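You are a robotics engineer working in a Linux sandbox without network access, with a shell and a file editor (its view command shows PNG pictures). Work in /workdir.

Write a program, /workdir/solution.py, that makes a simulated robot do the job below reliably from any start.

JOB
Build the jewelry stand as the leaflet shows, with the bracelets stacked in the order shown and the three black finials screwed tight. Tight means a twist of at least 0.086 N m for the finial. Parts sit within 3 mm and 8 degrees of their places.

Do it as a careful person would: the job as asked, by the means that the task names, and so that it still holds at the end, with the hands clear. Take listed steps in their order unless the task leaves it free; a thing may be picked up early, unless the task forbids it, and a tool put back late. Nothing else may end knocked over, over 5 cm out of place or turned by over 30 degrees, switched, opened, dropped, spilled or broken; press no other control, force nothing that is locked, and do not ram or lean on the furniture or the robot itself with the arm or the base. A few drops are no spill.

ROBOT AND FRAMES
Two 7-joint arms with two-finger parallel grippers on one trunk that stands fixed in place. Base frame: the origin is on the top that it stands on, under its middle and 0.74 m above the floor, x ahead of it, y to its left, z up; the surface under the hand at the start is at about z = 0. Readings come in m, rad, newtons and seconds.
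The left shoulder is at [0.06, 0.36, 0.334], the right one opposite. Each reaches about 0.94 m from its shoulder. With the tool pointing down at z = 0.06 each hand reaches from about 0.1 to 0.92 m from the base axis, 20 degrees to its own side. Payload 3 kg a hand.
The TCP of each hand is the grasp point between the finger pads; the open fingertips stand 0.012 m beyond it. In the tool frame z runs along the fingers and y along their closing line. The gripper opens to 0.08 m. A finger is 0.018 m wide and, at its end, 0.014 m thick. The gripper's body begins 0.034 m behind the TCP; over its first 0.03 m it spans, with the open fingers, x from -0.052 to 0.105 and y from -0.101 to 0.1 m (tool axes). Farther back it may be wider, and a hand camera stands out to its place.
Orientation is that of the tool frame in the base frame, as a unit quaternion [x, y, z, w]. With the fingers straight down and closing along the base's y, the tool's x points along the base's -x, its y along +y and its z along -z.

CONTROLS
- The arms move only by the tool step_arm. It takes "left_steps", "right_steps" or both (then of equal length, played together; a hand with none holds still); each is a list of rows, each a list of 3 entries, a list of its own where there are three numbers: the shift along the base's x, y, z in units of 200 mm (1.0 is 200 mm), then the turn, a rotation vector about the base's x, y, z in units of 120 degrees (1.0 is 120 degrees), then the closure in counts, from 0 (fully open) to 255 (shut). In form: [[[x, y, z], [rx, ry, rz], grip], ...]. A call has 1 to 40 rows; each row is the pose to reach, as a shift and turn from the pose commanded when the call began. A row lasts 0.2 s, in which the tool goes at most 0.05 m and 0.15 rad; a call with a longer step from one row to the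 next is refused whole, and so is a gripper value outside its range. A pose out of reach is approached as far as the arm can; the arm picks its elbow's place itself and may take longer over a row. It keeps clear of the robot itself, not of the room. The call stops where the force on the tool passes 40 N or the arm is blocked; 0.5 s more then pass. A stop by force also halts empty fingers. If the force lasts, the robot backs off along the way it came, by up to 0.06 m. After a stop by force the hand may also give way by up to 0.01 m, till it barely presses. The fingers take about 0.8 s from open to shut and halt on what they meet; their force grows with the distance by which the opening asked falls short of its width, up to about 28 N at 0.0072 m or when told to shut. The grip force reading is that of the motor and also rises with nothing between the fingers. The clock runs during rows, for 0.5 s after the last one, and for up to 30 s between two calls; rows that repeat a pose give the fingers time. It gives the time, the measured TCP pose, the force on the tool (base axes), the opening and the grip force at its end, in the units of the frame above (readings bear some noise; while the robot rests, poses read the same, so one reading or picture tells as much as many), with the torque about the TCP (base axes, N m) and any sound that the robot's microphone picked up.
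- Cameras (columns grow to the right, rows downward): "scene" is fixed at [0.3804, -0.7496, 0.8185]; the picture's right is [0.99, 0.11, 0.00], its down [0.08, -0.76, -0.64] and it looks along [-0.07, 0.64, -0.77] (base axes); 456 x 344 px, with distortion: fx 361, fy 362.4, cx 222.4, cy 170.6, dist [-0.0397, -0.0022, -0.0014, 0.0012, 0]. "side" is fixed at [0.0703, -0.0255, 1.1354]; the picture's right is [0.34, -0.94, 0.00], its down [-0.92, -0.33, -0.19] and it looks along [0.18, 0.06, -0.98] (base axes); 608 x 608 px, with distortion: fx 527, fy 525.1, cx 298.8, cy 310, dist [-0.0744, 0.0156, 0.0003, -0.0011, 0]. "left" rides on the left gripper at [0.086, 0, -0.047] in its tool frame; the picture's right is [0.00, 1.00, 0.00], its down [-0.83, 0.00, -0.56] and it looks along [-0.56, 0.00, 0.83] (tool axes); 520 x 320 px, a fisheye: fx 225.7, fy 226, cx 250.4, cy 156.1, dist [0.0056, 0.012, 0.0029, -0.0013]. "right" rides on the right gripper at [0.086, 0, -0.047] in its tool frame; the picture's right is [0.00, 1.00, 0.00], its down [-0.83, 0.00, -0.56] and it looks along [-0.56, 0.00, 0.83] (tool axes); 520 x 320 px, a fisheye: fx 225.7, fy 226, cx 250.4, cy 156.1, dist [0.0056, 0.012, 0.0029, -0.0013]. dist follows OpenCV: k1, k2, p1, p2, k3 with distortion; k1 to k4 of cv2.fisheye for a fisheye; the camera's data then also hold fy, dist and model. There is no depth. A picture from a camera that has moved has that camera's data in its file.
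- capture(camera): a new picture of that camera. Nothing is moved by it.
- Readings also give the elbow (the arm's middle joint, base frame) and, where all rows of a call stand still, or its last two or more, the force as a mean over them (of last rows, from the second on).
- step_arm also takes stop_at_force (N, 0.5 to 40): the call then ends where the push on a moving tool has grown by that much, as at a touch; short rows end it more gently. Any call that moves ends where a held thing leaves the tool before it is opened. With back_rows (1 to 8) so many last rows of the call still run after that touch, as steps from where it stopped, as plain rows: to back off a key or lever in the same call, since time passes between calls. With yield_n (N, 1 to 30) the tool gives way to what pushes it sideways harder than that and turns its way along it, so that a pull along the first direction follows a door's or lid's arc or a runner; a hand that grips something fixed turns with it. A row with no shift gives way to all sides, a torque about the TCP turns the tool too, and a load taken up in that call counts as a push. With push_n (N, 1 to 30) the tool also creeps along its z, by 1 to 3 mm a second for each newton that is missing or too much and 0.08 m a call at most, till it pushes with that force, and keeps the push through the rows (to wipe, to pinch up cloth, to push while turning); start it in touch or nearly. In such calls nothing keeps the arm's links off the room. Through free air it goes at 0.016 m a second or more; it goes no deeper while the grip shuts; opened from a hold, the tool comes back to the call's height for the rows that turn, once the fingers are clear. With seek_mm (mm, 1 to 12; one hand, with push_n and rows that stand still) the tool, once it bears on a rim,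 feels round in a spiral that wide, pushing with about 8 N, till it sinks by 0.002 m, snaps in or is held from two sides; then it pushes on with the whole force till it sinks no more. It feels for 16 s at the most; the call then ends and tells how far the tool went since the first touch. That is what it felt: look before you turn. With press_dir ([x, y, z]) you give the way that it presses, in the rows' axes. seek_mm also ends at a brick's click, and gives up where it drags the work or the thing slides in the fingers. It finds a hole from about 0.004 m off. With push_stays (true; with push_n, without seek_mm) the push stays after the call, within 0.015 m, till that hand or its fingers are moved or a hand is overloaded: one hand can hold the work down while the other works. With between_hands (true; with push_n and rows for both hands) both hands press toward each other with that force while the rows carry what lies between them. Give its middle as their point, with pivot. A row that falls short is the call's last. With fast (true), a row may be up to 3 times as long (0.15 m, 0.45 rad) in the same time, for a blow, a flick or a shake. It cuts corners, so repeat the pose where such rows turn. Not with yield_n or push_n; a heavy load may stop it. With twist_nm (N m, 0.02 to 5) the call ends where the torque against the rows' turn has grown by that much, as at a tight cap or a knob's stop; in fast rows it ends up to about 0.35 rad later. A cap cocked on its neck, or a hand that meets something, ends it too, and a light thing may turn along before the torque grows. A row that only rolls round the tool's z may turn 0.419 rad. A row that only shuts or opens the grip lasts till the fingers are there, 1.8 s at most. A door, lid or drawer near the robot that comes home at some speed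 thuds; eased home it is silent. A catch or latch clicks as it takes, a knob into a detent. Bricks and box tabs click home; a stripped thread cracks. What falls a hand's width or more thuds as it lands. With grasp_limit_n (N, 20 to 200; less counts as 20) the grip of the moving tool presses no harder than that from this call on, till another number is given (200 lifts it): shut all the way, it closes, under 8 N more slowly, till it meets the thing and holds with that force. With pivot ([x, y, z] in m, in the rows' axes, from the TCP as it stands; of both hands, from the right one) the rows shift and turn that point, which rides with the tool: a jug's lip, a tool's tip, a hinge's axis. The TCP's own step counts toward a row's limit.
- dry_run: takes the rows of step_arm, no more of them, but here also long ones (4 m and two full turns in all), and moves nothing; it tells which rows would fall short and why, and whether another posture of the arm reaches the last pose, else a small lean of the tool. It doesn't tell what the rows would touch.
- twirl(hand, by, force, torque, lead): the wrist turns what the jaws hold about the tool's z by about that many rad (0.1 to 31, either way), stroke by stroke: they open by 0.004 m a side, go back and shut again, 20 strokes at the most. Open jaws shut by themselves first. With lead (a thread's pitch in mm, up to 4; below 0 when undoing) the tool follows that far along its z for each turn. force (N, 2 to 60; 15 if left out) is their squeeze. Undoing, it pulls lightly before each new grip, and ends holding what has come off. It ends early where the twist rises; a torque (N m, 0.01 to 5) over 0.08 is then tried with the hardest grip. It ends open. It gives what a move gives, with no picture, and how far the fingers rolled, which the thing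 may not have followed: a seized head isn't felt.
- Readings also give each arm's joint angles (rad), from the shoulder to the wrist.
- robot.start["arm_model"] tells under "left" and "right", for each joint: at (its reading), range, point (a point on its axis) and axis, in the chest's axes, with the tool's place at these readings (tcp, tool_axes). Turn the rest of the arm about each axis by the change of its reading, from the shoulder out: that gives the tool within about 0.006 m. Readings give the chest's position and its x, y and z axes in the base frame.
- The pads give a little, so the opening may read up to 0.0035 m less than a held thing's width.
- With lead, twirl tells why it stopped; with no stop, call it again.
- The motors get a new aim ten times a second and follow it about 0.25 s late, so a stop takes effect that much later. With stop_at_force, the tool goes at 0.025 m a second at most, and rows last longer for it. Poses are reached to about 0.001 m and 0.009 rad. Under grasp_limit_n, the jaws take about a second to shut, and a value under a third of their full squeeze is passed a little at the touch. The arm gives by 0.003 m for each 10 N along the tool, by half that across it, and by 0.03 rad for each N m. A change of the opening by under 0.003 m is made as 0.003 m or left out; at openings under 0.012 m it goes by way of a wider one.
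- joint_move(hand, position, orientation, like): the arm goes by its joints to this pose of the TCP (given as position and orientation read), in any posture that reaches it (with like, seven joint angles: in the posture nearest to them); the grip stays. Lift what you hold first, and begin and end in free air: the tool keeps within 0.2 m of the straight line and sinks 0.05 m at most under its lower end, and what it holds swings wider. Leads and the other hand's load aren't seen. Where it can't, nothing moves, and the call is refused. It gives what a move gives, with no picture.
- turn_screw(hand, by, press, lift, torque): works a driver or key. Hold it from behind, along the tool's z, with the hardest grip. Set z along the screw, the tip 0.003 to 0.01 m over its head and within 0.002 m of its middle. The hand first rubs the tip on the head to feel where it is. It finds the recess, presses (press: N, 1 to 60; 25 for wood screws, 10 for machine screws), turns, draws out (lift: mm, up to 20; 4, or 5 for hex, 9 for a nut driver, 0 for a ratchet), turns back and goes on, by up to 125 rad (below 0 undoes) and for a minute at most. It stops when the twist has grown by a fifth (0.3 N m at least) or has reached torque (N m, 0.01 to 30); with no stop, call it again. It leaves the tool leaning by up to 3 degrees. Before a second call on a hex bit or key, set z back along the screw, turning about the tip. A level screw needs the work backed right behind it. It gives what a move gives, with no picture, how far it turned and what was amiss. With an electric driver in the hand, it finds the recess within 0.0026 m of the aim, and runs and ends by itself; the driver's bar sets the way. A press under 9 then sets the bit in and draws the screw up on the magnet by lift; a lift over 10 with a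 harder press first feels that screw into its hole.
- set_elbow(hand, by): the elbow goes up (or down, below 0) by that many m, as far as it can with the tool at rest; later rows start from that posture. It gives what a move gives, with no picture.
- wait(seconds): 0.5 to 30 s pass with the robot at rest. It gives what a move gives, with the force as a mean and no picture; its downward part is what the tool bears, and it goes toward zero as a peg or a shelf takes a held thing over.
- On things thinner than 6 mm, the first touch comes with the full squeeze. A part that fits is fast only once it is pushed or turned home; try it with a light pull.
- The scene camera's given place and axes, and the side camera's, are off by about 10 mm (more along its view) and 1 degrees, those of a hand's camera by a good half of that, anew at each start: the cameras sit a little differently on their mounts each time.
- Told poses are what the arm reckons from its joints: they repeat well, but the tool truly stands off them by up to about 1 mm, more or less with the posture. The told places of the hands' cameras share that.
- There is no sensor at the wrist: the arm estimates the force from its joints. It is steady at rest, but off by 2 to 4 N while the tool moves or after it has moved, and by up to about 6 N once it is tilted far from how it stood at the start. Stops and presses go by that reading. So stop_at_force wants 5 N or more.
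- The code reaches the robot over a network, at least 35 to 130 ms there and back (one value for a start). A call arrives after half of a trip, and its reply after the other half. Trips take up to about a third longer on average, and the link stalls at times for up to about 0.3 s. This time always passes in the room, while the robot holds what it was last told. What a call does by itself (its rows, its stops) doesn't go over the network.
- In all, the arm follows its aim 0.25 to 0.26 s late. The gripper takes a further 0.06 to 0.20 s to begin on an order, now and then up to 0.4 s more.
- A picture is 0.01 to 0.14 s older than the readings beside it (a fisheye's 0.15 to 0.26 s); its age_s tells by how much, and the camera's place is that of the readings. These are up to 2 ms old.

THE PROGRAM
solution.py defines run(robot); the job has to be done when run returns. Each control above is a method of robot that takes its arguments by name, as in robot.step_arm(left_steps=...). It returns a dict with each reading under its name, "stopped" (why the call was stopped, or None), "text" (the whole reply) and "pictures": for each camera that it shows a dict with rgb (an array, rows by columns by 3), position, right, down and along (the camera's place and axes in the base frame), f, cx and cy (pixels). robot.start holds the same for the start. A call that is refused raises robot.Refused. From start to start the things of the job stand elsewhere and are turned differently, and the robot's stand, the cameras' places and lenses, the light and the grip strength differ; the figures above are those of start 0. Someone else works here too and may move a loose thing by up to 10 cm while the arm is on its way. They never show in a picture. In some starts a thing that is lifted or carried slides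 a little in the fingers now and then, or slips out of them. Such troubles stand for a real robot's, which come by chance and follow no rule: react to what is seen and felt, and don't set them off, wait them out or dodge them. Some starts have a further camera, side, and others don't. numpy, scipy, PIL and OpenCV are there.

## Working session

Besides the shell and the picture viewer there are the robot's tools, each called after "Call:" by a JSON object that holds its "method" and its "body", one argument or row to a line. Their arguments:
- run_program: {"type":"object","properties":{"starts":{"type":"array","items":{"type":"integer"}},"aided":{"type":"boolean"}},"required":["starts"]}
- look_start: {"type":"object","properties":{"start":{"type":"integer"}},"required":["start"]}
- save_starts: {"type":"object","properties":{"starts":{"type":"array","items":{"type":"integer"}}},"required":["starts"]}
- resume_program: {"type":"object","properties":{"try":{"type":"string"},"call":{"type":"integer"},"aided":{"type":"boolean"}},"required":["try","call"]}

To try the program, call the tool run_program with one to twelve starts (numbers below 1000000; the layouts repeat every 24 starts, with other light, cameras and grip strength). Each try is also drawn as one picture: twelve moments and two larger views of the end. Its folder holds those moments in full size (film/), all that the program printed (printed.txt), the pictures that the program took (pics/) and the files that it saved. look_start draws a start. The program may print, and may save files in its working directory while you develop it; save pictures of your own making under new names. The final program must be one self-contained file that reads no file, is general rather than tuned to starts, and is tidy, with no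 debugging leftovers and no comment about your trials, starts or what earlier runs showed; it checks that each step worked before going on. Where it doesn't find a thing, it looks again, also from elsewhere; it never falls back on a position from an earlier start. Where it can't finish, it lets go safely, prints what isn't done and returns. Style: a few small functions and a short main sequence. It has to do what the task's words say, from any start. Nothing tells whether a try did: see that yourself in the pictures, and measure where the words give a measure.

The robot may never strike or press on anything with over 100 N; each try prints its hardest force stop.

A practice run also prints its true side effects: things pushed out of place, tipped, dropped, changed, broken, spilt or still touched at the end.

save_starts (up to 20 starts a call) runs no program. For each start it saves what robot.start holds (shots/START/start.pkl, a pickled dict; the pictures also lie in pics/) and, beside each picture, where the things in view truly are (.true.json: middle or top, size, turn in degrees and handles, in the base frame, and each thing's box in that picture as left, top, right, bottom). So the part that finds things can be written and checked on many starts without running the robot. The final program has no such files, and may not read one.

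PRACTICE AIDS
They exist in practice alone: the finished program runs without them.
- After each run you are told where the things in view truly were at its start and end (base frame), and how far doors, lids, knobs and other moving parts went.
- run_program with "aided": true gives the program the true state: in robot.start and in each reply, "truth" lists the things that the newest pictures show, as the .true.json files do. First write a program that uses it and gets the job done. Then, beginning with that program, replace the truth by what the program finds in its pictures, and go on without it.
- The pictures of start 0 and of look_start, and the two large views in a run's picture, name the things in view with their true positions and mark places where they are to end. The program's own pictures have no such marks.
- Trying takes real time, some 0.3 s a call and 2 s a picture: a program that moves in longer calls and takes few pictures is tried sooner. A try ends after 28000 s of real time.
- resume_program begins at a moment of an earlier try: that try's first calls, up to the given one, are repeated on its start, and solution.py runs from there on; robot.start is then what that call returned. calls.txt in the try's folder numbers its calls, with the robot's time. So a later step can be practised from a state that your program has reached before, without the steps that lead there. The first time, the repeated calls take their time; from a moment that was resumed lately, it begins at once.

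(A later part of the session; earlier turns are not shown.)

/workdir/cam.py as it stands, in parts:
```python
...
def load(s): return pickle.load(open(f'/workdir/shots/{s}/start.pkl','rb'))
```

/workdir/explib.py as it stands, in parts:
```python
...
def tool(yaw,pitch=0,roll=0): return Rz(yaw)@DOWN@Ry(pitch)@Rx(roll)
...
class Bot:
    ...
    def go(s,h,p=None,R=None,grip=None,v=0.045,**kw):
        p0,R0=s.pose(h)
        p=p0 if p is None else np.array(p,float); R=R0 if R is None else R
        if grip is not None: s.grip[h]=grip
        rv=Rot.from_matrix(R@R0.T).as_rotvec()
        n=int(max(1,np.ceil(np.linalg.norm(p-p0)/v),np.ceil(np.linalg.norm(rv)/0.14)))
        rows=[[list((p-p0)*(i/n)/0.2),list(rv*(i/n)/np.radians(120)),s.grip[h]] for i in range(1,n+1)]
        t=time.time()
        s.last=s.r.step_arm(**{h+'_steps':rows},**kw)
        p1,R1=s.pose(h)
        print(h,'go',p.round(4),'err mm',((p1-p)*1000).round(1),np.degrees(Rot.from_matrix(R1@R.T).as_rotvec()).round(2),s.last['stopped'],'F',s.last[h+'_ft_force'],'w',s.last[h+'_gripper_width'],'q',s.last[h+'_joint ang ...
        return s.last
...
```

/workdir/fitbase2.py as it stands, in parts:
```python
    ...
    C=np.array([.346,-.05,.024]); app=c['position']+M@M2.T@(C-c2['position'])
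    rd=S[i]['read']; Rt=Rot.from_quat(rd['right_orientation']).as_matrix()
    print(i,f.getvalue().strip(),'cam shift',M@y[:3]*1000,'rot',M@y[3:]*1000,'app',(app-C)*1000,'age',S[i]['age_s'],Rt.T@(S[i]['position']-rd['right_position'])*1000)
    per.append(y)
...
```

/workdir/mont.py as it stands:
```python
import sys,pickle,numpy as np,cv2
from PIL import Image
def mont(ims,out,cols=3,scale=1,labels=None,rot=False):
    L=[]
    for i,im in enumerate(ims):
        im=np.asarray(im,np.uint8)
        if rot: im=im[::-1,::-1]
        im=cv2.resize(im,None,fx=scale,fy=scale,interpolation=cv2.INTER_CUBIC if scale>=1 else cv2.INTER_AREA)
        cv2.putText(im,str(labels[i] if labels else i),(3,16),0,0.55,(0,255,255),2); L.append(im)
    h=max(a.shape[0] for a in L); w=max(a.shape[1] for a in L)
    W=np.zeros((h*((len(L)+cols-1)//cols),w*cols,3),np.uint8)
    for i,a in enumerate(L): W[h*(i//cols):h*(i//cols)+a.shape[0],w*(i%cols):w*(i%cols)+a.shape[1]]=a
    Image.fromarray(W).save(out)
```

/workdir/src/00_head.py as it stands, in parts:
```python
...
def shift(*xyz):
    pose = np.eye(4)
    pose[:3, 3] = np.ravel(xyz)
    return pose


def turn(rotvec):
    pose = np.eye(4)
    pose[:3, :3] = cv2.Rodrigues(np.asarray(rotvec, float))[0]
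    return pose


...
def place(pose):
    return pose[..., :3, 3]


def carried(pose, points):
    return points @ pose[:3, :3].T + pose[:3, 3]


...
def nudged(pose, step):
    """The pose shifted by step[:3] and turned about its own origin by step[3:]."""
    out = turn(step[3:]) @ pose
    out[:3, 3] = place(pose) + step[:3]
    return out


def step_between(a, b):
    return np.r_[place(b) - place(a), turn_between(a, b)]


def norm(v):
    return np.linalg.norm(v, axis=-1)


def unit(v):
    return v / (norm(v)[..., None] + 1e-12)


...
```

View /workdir/v/a.png

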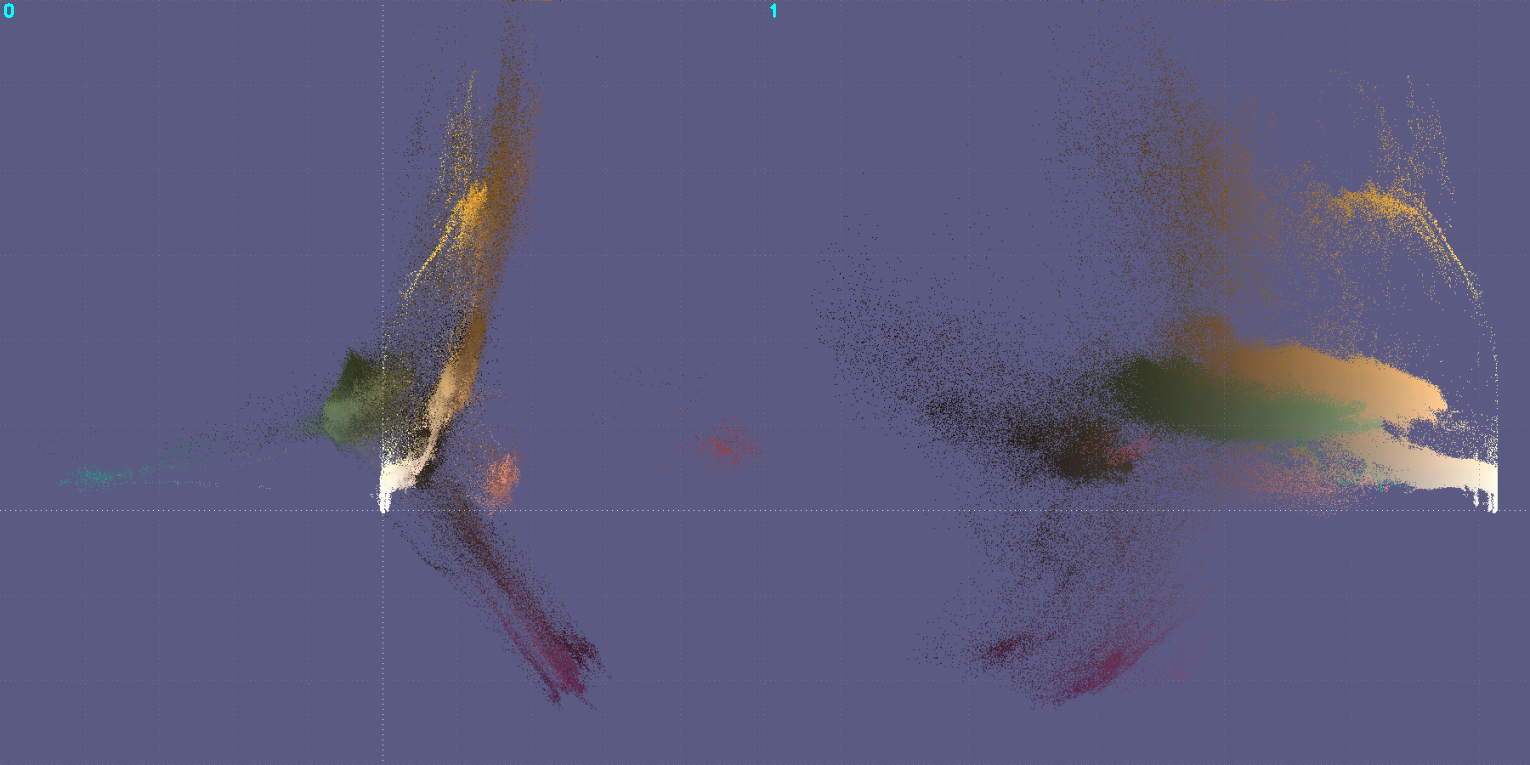

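```bash
cd /workdir
cat > src/10_shapes.py <<'E'
# ------------------------------------------------------------------ shapes (drawn in mm)

class Solid:
    """A convex piece: its faces, points along its edges and points on its skin."""

    def __init__(self, corners, step):
        corners = np.asarray(corners, float) * MM
        hull = ConvexHull(corners)
        normals, edges, skin = hull.equations[:, :3], [], []
        for face, triangle in enumerate(hull.simplices):
            for k, neighbour in enumerate(hull.neighbors[face]):
                if neighbour > face and normals[face] @ normals[neighbour] < 0.99999:
                    a, b = corners[np.delete(triangle, k)]
                    count = max(1, int(norm(b - a) / step))
                    edges += [[a + (b - a) * (i + 0.5) / count, unit(b - a), normals[face], normals[neighbour]]
                              for i in range(count)]
            count = int(norm(np.ptp(corners[triangle], axis=0)) / (2 * step)) + 1
            mix = [(i, j, count - i - j) for i in range(count + 1) for j in range(count + 1 - i)]
            skin.append(np.array(mix) / count @ corners[triangle])
        skin = np.concatenate([corners] + skin)
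        self.skin = skin[np.unique((skin / (1.5 * step)).round(), axis=0, return_index=True)[1]]
        self.faces = hull.equations[np.unique(hull.equations.round(6), axis=0, return_index=True)[1]]
        self.edges, self.middle = np.array(edges), corners.mean(0)
        self.radius = norm(corners - self.middle).max()

    def hides(self, eye, points, beyond=1.0):
        """Which rays from the eye, drawn out by the factor beyond, pass through the piece."""
        hit = norm(np.cross(unit(points - eye), self.middle - eye)) < self.radius
        slopes = (points[hit] - eye) @ self.faces[:, :3].T + 1e-12
        meets = -(self.faces[:, :3] @ eye + self.faces[:, 3] + 0.1 * MM) / slopes
        hit[hit] = (np.where(slopes < 0, meets, 0).max(1)
                    < np.where(slopes > 0, meets, beyond).min(1, initial=beyond))
        return hit


class Shape:
    """Convex pieces of one colour, and the rims of holes in them."""

    def __init__(self, colour, pieces, rims=(), step=1.5):
        self.colour = colour
        self.solids = [Solid(piece, step * MM) for piece in pieces]
        self.edges = np.concatenate([s.edges for s in self.solids + [Solid(r, step * MM) for r in rims]])
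        self.skin = np.concatenate([s.skin for s in self.solids])
        self.middle = (self.skin.min(0) + self.skin.max(0)) / 2
        self.radius = norm(self.skin - self.middle).max()

    def hides(self, eye, points, beyond=1.0):
        hit = norm(np.cross(unit(points - eye), self.middle - eye)) < self.radius
        if hit.any():
            hit[hit] = np.any([s.hides(eye, points[hit], beyond) for s in self.solids], axis=0)
        return hit

    def edges_seen(self, eye, outline_only):
        """Points on the edges that show from the eye, with the directions along and out of them."""
        points, along, left, right = self.edges.transpose(1, 0, 2)
        facing = [((eye - points) * normal).sum(1) > 0 for normal in (left, right)]
        crease = facing[0] & facing[1] & ((left * right).sum(1) < 0.5)
        shown = (facing[0] != facing[1]) | (crease & (not outline_only))
        points, along = points[shown], along[shown]
        out = unit(np.cross(along, points - eye))
        out *= np.where((out * (left + right)[shown]).sum(1) < 0, -1, 1)[:, None]
        hidden = self.hides(eye, points + 0.5 * MM * out, 9.0) if outline_only else self.hides(eye, points)
        return points[~hidden], along[~hidden], out[~hidden]


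def block(length, width, low, high, x=0, y=0):
    return list(product((x - length / 2, x + length / 2), (y - width / 2, y + width / 2), (low, high)))


def lathed(profile, x=0, y=0, angles=np.arange(32) * np.pi / 16):
    return [(x + r * np.cos(a), y + r * np.sin(a), z) for r, z in profile for a in angles]


def square_rim(width, z, x=0, y=0):
    return block(width, width, z, z + 0.02, x, y)


def round_rim(radius, z, x=0, y=0):
    return lathed([(radius, z), (radius, z + 0.02)], x, y)


def bracelet_shape(colour):
    section = [(31, 0), (38.2, 0), (38.2, 16), (31, 16)]
    return Shape(colour, [lathed(section, angles=np.array([k, k + 1]) * np.pi / 16) for k in range(32)], step=3)


def post_shape(length):
    return Shape("brass", [block(12, 12, 0, length - 19), block(8, 8, length - 19, length - 9.5),
                           lathed([(2.6, length - 9.5), (2.6, length)], angles=np.arange(12) * np.pi / 6)])


MAT_TOP, MARBLE_TOP = 6, 18
SOCKETS = {"tall": (-90, 48), "medium": (0, 48), "short": (90, 48)}
POST_LENGTHS = {"tall": 209, "medium": 169, "short": 129}
COLUMN_PEG, CONE_PEGS, RECESS = (-88, -26), [(-12, -32), (36, -32)], (98, -28)
BRACELET_ORDER = ["red", "yellow", "teal"]
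HOLDER_SLOTS = [(85, 200), (85, 255), (85, 310)]

SLAB = Shape("marble", [block(276, 140, 0, MARBLE_TOP)], step=4)
FITTINGS = ([block(21, 21, MARBLE_TOP, 40, *at) for at in SOCKETS.values()]
            + [lathed([(6, MARBLE_TOP), (6, 34.5)], *COLUMN_PEG)]
            + [lathed([(4, MARBLE_TOP), (4, 28)], *at) for at in CONE_PEGS])
BASE = Shape("marble", [block(276, 140, 0, MARBLE_TOP)] + FITTINGS, step=2.5,
             rims=[square_rim(13, 40, *at) for at in SOCKETS.values()] + [round_rim(28.3, MARBLE_TOP, *RECESS)])
COLUMN = Shape("purple", [lathed([(27, 0), (27, 61), (25.3, 66), (21.5, 70), (15, 72)])], step=3)
CONE = Shape("pink", [lathed([(14, 0), (14, 14), (3.8, 56), (2, 58)])])
CUP = Shape("brass", [lathed([(27, 0), (27, 18)])], [round_rim(23.2, 18)], step=2.5)
BRACELETS = {colour: bracelet_shape(colour) for colour in BRACELET_ORDER}
POSTS = {size: post_shape(length) for size, length in POST_LENGTHS.items()}
BAR = Shape("brass", [block(18, 18, 0, 10)] + [block(47, 9.4, 0, 10, x) for x in (-32.5, 32.5)]
            + [block(6, 9.4, 10, 18, x) for x in (-53, 53)], [square_rim(9.4, 10)])
FINIAL = Shape("black", [lathed([(11.9, 0), (11.9, 13.5), (10, 18.5), (6.8, 21.5), (3.5, 23)])])

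# The work place, drawn from the middle of the mat: post holder, two rails, leaflet and side wall.
MAT = Shape("mat", [block(280, 800, 0, MAT_TOP)], step=4)
RACKS = Shape("wood", [block(33, 148, MAT_TOP, 24.5, 85, 255)]
              + [block(130, 8, MAT_TOP, 14, -50, y) for y in (205, 275)], step=2)
SCREENS = Shape("paper", [[(x, y, z) for x, z in ((166, 0), (314, 265), (330, 0)) for y in (-264, 158)],
                          block(1000, 10, 0, 900, -100, 650)], step=12)

# The robot's fixed parts: the feet of its arms and the camera mast between them.
FEET = Shape("robot", [lathed([(74, 0), (74, 30), (58, 140), (58, 260)], 60, y)
                       + block(170, 170, 0, 30, -10, y) for y in (-360, 360)]
             + [lathed([(50, 0), (50, 60)], 30), block(130, 50, 60, 130, 20),
                block(60, 60, 130, 131, 0) + block(60, 60, 900, 901, -250)], step=6)
FINGER = Shape("robot", [block(21, 17, -7, 13.5, 0, 7), block(21, 12, -8, -7, 0, 10) + block(24, 25, -36, -20, 0, 15)])
PALM = Shape("robot", [block(50, 210, -35, -33) + block(66, 210, -100, -60)], step=10)


@dataclass(eq=False)
class Body:
    shape: Shape
    pose: np.ndarray

    @property
    def middle(self):
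        return carried(self.pose, self.shape.middle)

    @property
    def skin(self):
        return carried(self.pose, self.shape.skin)

    def hides(self, eye, points):
        back = inv(self.pose)
        return self.shape.hides(carried(back, eye), carried(back, points))


E
cat > src/20_vision.py <<'E'
# ------------------------------------------------------------------ pictures

def ramp(value, none, full):
    return np.clip((value - none) / (full - none), 0, 1)


class View:
    """A picture of a hand's camera, with the pose of the tool that took it."""

    def __init__(self, arm, picture, tool, opening):
        self.arm, self.picture, self.tool, self.opening = arm, picture, tool, opening
        self.light = cv2.GaussianBlur((np.float32(picture["rgb"]) / 255) ** 2.2, (0, 0), 0.6)
        self.maps = {}

    @property
    def eye(self):
        return self.tool @ self.arm.mount

    def pixels(self, points):
        lens, local = self.picture, carried(inv(self.eye), points)
        angle = np.arctan2(norm(local[:, :2]), local[:, 2])
        spread = angle * np.polyval([*lens["dist"][::-1], 1], np.minimum(angle, 1.5) ** 2)
        return unit(local[:, :2]) * spread[:, None] * [lens["f"], lens["fy"]] + [lens["cx"], lens["cy"]]

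    def sees(self, points, others=()):
        """Which points lie in the picture with neither the hand nor another body in front."""
        lens, pixels = self.picture, self.pixels(points)
        shown = (((pixels > 3) & (pixels < np.subtract(self.light.shape[1::-1], 4))).all(1)
                 & (norm(pixels - [lens["cx"], lens["cy"]]) < 1.06 * lens["f"]))
        hand = [Body(FINGER, self.tool @ turn(side * Z) @ shift(0, self.opening / 2, 0)) for side in (0, np.pi)]
        for body in [*hand, Body(PALM, self.tool), *others]:
            shown[shown] = ~body.hides(place(self.eye), points[shown])
        return shown

    def likeness(self, colour):
        """How well each pixel agrees with a material's colour, from 0 to 1."""
        if colour not in self.maps:
            r, g, b = np.log(255 * self.light ** (1 / 2.2) + 8).transpose(2, 0, 1)
            red, yellow = r - g, g - b
            mat = (red < -0.03) & (red > -0.3) & (yellow > 0.15) & (g > 4.3)
            if mat.sum() > 2000:
                red, yellow = red - np.median(red[mat]) - 0.13, yellow - np.median(yellow[mat]) + 0.30
            bright = np.maximum(r, g)
            lit = ramp(bright - np.percentile(bright, 70), -1.0, -0.5)
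            gold = ramp(yellow, 0.48, 0.75) * ramp(red, -0.08, 0.02) * ramp(red, 0.95, 0.75)
            self.maps[colour] = np.float32({
                "mat": ramp(red, 0.1, -0.05) * ramp(red, -0.45, -0.3) * ramp(yellow, 0.12, 0.2),
                "marble": ramp(red, -0.08, -0.02) * ramp(red, 0.26, 0.19) * ramp(yellow, 0.32, 0.23) * lit,
                "brass": np.maximum(gold, 0.5 * ramp(g, 5.45, 5.55)),
                "yellow": gold,
                "red": ramp(red, 0.45, 0.8) * ramp(yellow, -0.15, 0) * ramp(red - yellow, 0.1, 0.3),
                "teal": ramp(red, -0.22, -0.5),
                "pink": ramp(red - yellow, 0, 0.15) * ramp(red, 0.15, 0.27) * ramp(red, 0.75, 0.6)
                * ramp(yellow, -0.15, -0.05),
                "purple": ramp(red - yellow, 0, 0.25) * ramp(yellow + 0.25 * lit, 0.25, 0.1),
                "black": ramp(bright - np.percentile(bright, 70), -0.65, -1.0) * ramp(red, -0.06, 0.02)
                * ramp(red, 0.45, 0.3) * ramp(yellow, 0.55, 0.4) * ramp(yellow, -0.15, -0.05),
            }[colour])
        return self.maps[colour]


def sampled(image, pixels):
    pixels = np.float32(pixels)
    return cv2.remap(image, pixels[..., 0], pixels[..., 1], cv2.INTER_CUBIC)


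def edge_matches(body, view, reach, by_colour, others):
    """Points on the body's edges, how far out (px) the picture has each edge, and how clearly."""
    points, along, out = body.shape.edges_seen(carried(inv(body.pose), place(view.eye)), by_colour)
    points, along, out = carried(body.pose, points), along @ body.pose[:3, :3].T, out @ body.pose[:3, :3].T
    shown = view.sees(points, others)
    if not shown.any():
        return np.zeros((0, 3)), np.zeros((0, 3)), np.zeros(0), np.zeros(0)
    points, along, out = points[shown], along[shown], out[shown]
    pixels = view.pixels(points)
    rates = np.stack([(view.pixels(points + 1e-5 * axis) - pixels) / 1e-5 for axis in (X, Y, Z)], axis=2)
    tangent = unit(np.einsum("nij,nj->ni", rates, along))
    normal = tangent[:, ::-1] * [1, -1]
    normal *= np.where(np.einsum("ni,nij,nj->n", normal, rates, out) < 0, -1, 1)[:, None]

    offsets = np.arange(-reach - 2, reach + 2.1, 0.5)
    image = view.likeness(body.shape.colour) if by_colour else view.light
    profile = sum(sampled(image, (pixels + k * tangent)[:, None] + offsets[:, None] * normal[:, None])
                  for k in (-1, 0, 1)) / 3
    if by_colour:
        strength, offsets = (profile[:, :-4] - profile[:, 4:]) / 0.3, offsets[2:-2]
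    else:
        level = np.sqrt(profile.mean((1, 2)) + 0.003)[:, None]
        strength, offsets = norm(profile[:, 2:] - profile[:, :-2]) / level / 0.05, offsets[1:-1]
    before, at, after = strength[:, :-2], strength[:, 1:-1], strength[:, 2:]
    peaks = np.sqrt(at.clip(0)) * (at >= before) * (at >= after) * np.exp(-0.7 * (offsets[1:-1] / reach) ** 2)
    best = np.arange(len(points)), peaks.argmax(1)
    between = (before[best] - after[best]) / (before[best] - 2 * at[best] + after[best] - 1e-9)
    return (points, np.einsum("ni,nij->nj", normal, rates), offsets[1:-1][best[1]] + 0.25 * between.clip(-1, 1),
            ramp(at[best], 0.25, 1) * (peaks[best] > 0))


def refine(body, views, doubt, by_colour=(), by_edges=(3, 2, 2, 1.5), others=(), mount=False):
    """Move the body, and if asked the camera on its mount, till its edges lie on those in the views.

    doubt is how far the pose may be off: mm along and degrees about the base's axes. The other
    figures are the search widths (px) of the rounds. Gives the share of edges that were found.
    """
    first, arm, found = body.pose, views[0].arm, 0.0
    others = [other for other in others if other is not body]
    stiffness = np.diag(np.r_[np.multiply(doubt, [MM] * 3 + [DEG] * 3), [0.02 if mount else 1e-7] * 6] ** -2.0)
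    for colour, reach in [(True, r) for r in by_colour] + [(False, r) for r in by_edges]:
        rows, gaps, clarity = [], [], []
        for view in views:
            points, rate, gap, clear = edge_matches(body, view, reach, colour, others)
            axes = view.tool[:3, :3]
            rows.append(np.c_[rate, np.cross(points - place(body.pose), rate),
                              -rate @ axes, -np.cross(points - place(view.eye), rate) @ axes])
            gaps, clarity = np.r_[gaps, gap], np.r_[clarity, clear]
        if len(gaps) < 12:
            return 0.0
        rows, step = np.concatenate(rows), np.zeros(12)
        pull = stiffness @ np.r_[step_between(body.pose, first), np.zeros(6)]
        for scale in np.geomspace(1, 0.22, 7) * reach:
            weights = 0.5 * clarity / (1 + ((gaps - rows @ step) / scale) ** 2) / max(1, reach / 2) ** 2
            step = np.linalg.solve((rows.T * weights) @ rows + stiffness, (rows.T * weights) @ gaps + pull)
        body.pose = nudged(body.pose, step[:6])
        if mount:
            arm.mount = nudged(arm.mount, step[6:])
        found = np.mean(clarity * np.exp(-0.5 * ((gaps - rows @ step) / 0.7) ** 2))
    return found


CELL = 2 * MM
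FLOOR = np.mgrid[-0.06:0.66:CELL, -0.8:0.9:CELL].transpose(1, 2, 0)


def floor_map(views, colour, height, others):
    """The likeness of a colour over a level plane, as the views that see each spot agree on it."""
    points = np.c_[FLOOR.reshape(-1, 2), np.full(FLOOR.size // 2, height)].reshape(*FLOOR.shape[:2], 3)
    total, weight = 0, 0.02
    for view in views:
        coarse = points[::2, ::2].reshape(-1, 3)
        trust = view.sees(coarse, others) * unit(place(view.eye) - coarse)[:, 2] ** 2
        trust = cv2.resize(trust.reshape(points[::2, ::2].shape[:2]), FLOOR.shape[1::-1])
        pixels = view.pixels(points.reshape(-1, 3)).reshape(FLOOR.shape)
        total, weight = total + trust * sampled(view.likeness(colour), pixels), weight + trust
    return np.float32(total / weight)


def footprint_matches(floor, shape, rest, yaws, count):
    """The best places for a shape that rests so, at any of the yaws: (score, pose), best first."""
    half, scores = int(shape.radius / CELL) + 9, []
    for yaw in yaws:
        mask = np.zeros((2 * half + 1,) * 2, np.uint8)
        for solid in shape.solids:
            cells = carried(turn(yaw * Z) @ rest, solid.skin - shape.middle)[:, 1::-1] / CELL + half
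            cv2.fillConvexPoly(mask, cv2.convexHull(np.int32(cells.round())), 1)
        apart = cv2.distanceTransform(1 - mask, cv2.DIST_L2, 3)
        border = (apart > 2) & (apart < 7)
        scores.append(cv2.filter2D(floor, -1, np.float32(mask / mask.sum() - border / border.sum()),
                                   borderType=cv2.BORDER_CONSTANT))
    best, which, matches = np.max(scores, axis=0), np.argmax(scores, axis=0), []
    height = -carried(rest, shape.skin - shape.middle)[:, 2].min()
    for _ in range(count):
        cell = np.unravel_index(best.argmax(), best.shape)
        pose = shift(*FLOOR[cell], height) @ turn(yaws[which[cell]] * Z) @ rest @ shift(-shape.middle)
        matches.append((best[cell], pose))
        taken = np.zeros(best.shape, np.uint8)
        cells = (carried(pose, shape.skin)[:, :2] - FLOOR[0, 0]) / CELL
        cv2.fillConvexPoly(taken, cv2.convexHull(np.int32(cells[:, ::-1].round())), 1)
        best[cv2.dilate(taken, np.ones((9, 9))) > 0] = -1
    return matches


E
cat > off.py <<'E'
import glob,pickle,time,sys
exec(''.join(open(f).read() for f in sorted(glob.glob('/workdir/src/[0-8]*.py'))))
from mont import mont
np.set_printoptions(precision=1,suppress=True,linewidth=170)
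class A:
    def __init__(s,n): s.name=n; s.mount=np.array([[0,-.827,-.5622,.0858],[1,0,0,0],[0,-.5622,.827,-.0472],[0,0,0,1]])
def oldviews(run,arms):
    V=[]
    for p in pickle.load(open(f'/workdir/runs/{run}/shots.pkl','rb')):
        h=p['cam']
        if h not in arms: continue
        T=shift(p['read'][h+'_position']); T[:3,:3]=Rotation.from_quat(p['read'][h+'_orientation']).as_matrix()
        V.append(View(arms[h],p,T,p['read'][h+'_gripper_width']))
    return V
def overlay(v,bodies,k=2,crop=None,size=380):
    im=cv2.resize(np.uint8(v.picture['rgb']),None,fx=k,fy=k,interpolation=cv2.INTER_CUBIC)
    for b in bodies:
        P=carried(b.pose,b.shape.edges_seen(carried(inv(b.pose),place(v.eye)),False)[0]); P=P[v.sees(P)]
        for u in ((v.pixels(P)+.5)*k-.5).round().astype(int): im[u[1],u[0]]=(0,0,255) if k<3 else (0,255,255)
    if crop is not None:
        uv=v.pixels(crop.skin).clip([0,0],[520,320]); c=(uv.min(0)+uv.max(0))*k/2; r=int((np.ptp(uv,axis=0).max()/2+10)*k)
        im=cv2.resize(cv2.getRectSubPix(im,(2*r,2*r),tuple(map(float,c))),(size,size),interpolation=cv2.INTER_AREA)
    return im
E
cat > t.py <<'E'
from off import *
L=[];M=[]
for s in (24,25,27,30,32,34):
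    arms={h:A(h) for h in('left','right')}; V=oldviews(f'005_start{s}',arms); T=V[0].picture['reply']['truth']; t0=time.time()
    sc,p=footprint_matches(floor_map(V,'mat',.006,[]),MAT,np.eye(4),np.arange(-20,21,4)*DEG,1)[0]; mat=Body(MAT,p)
    f=refine(mat,V,[30,30,.1,.01,.01,5],(12,8,5,3),()); oth=[Body(SCREENS,mat.pose),Body(FEET,np.eye(4))]
    print(s,'mat %.2f %.2f'%(sc,f),place(mat.pose)*1000,end=' ')
    ms=footprint_matches(floor_map(V,'marble',.024,oth),SLAB,np.eye(4),np.arange(0,180,5)*DEG,2); slab=Body(SLAB,shift(0,0,.006)@ms[0][1])
    refine(slab,V,[30,30,.1,.01,.01,5],(10,6,4),())
    br=floor_map(V,'yellow',.04,[]); opts=[slab.pose,slab.pose@turn(np.pi*Z)]
    e=[sampled(br,((carried(o,np.array(FITTINGS[:3]).reshape(-1,3)*MM)[:,:2]-FLOOR[0,0])/CELL)[None,:,::-1]).mean() for o in opts]
    print('base %.2f %.2f'%(ms[0][0],ms[1][0]),np.array(e)*100)
    for h in arms:
        W=[v for v in V if v.arm.name==h]; b=Body(SLAB,opts[np.argmax(e)])
        refine(b,W,[1,1,.1,.01,.01,.5],(10,6,4),(),mount=True); b.shape=BASE
        f=refine(b,W,[1,1,.1,.01,.01,.5],(),(4,3,2,2),mount=True); print('   ',h,'%.2f'%f,place(arms[h].mount)*1000,(b.middle-T[0]['centre'])*1000,end='')
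    print(); B=[b,mat,Body(RACKS,mat.pose)]+oth; F=[]
    for sh,n,h,yaws in[(COLUMN,1,.04,[0]),(CONE,2,.022,[0]),(CUP,1,.02,[0])]+[(BRACELETS[c],1,.016,[0]) for c in BRACELETS]+[(BAR,3,.012,np.arange(0,180,7.5)*DEG),(FINIAL,3,.015,[0])]:
        fl=floor_map(V,sh.colour,h,oth); ms=footprint_matches(fl,sh,np.eye(4),yaws,n+1); print(sh.colour,' '.join('%.2f'%m[0] for m in ms),end='; '); B+=[Body(sh,shift(0,0,.006)@m[1]) for m in ms[:n]]; F.append(fl)
    print('%.1fs'%(time.time()-t0))
    if s==24: M=[np.repeat(np.uint8(f.clip(0,1)*255)[...,None],3,2) for f in F]
    L.append(overlay(V[3],B))
mont(L[:2],'v/a.png',2,.9,rot=True); mont(M,'v/b.png',3,.6,rot=True)
E
python3 t.py
```

```text
24 mat 0.59 0.25 [353.9 -48.7   0. ] base 0.70 0.34 [0.  3.5]
    left 0.74 [104.6  -0.1 -37.5] [-8.4 -2.8 -0. ]    right 0.83 [ 95.4  -0.8 -58.6] [-8.3 -2.7 -0. ]
purple 0.75 0.19; pink 0.77 0.75 0.17; brass 0.85 0.26; red 0.82 0.10; yellow 0.90 0.16; teal 0.83 0.10; brass 0.66 0.56 0.54 0.40; black 0.74 0.68 0.64 0.47; 5.6s
25 mat 0.63 0.33 [357.9 -52.9  -0. ] base 0.82 0.31 [ 0.  10.7]
    left 0.77 [ 91.7   8.3 -41.1] [ 0.8 -5.   0. ]    right 0.84 [ 81.7  -5.2 -40.8] [ 0.8 -5.   0. ]
purple 0.65 0.17; pink 0.75 0.65 0.22; brass 0.87 0.31; red 0.80 0.10; yellow 0.92 0.22; teal 0.74 0.09; brass 0.68 0.66 0.57 0.55; black 0.67 0.64 0.56 0.55; 5.6s
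27 mat 0.64 0.33 [356.8  44.9  -0. ] base 0.85 0.28 [-0.   7.5]
    left 0.75 [ 92.3  -1.4 -45.4] [-1.4 -7.4 -0. ]    right 0.79 [ 78.7  -1.2 -55.1] [-1.5 -7.4 -0. ]
purple 0.76 0.22; pink 0.74 0.73 0.17; brass 0.80 0.34; red 0.85 0.10; yellow 0.84 0.19; teal 0.65 0.10; brass 0.70 0.69 0.63 0.41; black 0.65 0.61 0.50 0.48; 5.8s
30 mat 0.61 0.25 [312.9  96.4  -0. ] base 0.82 0.40 [ 8.2 -0. ]
    left 0.76 [ 85.8  -1.8 -57.5] [ 4.3 -2.7 -0. ]    right 0.79 [ 92.7  -5.5 -61.1] [ 4.3 -2.7 -0. ]
purple 0.68 0.32; pink 0.80 0.72 0.17; brass 0.55 0.38; red 0.79 0.10; yellow 0.78 0.24; teal 0.55 0.08; brass 0.73 0.68 0.49 0.40; black 0.68 0.68 0.64 0.60; 5.5s
32 mat 0.62 0.44 [302.9 190.2  -0. ] base 0.86 0.29 [ 0. 14.]
    left 0.75 [ 92.8   2.4 -41. ] [-5.9 -2.7  0. ]    right 0.74 [ 89.5  -0.2 -56.8] [-5.8 -2.7  0. ]
purple 0.69 0.22; pink 0.79 0.78 0.13; brass 0.93 0.66; red 0.78 0.10; yellow 0.92 0.22; teal 0.77 0.10; brass 0.73 0.71 0.66 0.63; black 0.68 0.68 0.67 0.57; 5.4s
34 mat 0.63 0.40 [ 296.6 -128.3   -0. ] base 0.79 0.41 [ 5.6 -0. ]
    left 0.75 [ 79.2  11.8 -39.1] [-4.   2.6  0. ]    right 0.81 [ 89.3  -0.3 -47. ] [-4.2  2.5  0. ]
purple 0.73 0.18; pink 0.75 0.73 0.18; brass 0.50 0.24; red 0.70 0.10; yellow 0.87 0.18; teal 0.67 0.11; brass 0.69 0.51 0.37 0.36; black 0.65 0.64 0.59 0.46; 5.4s
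```

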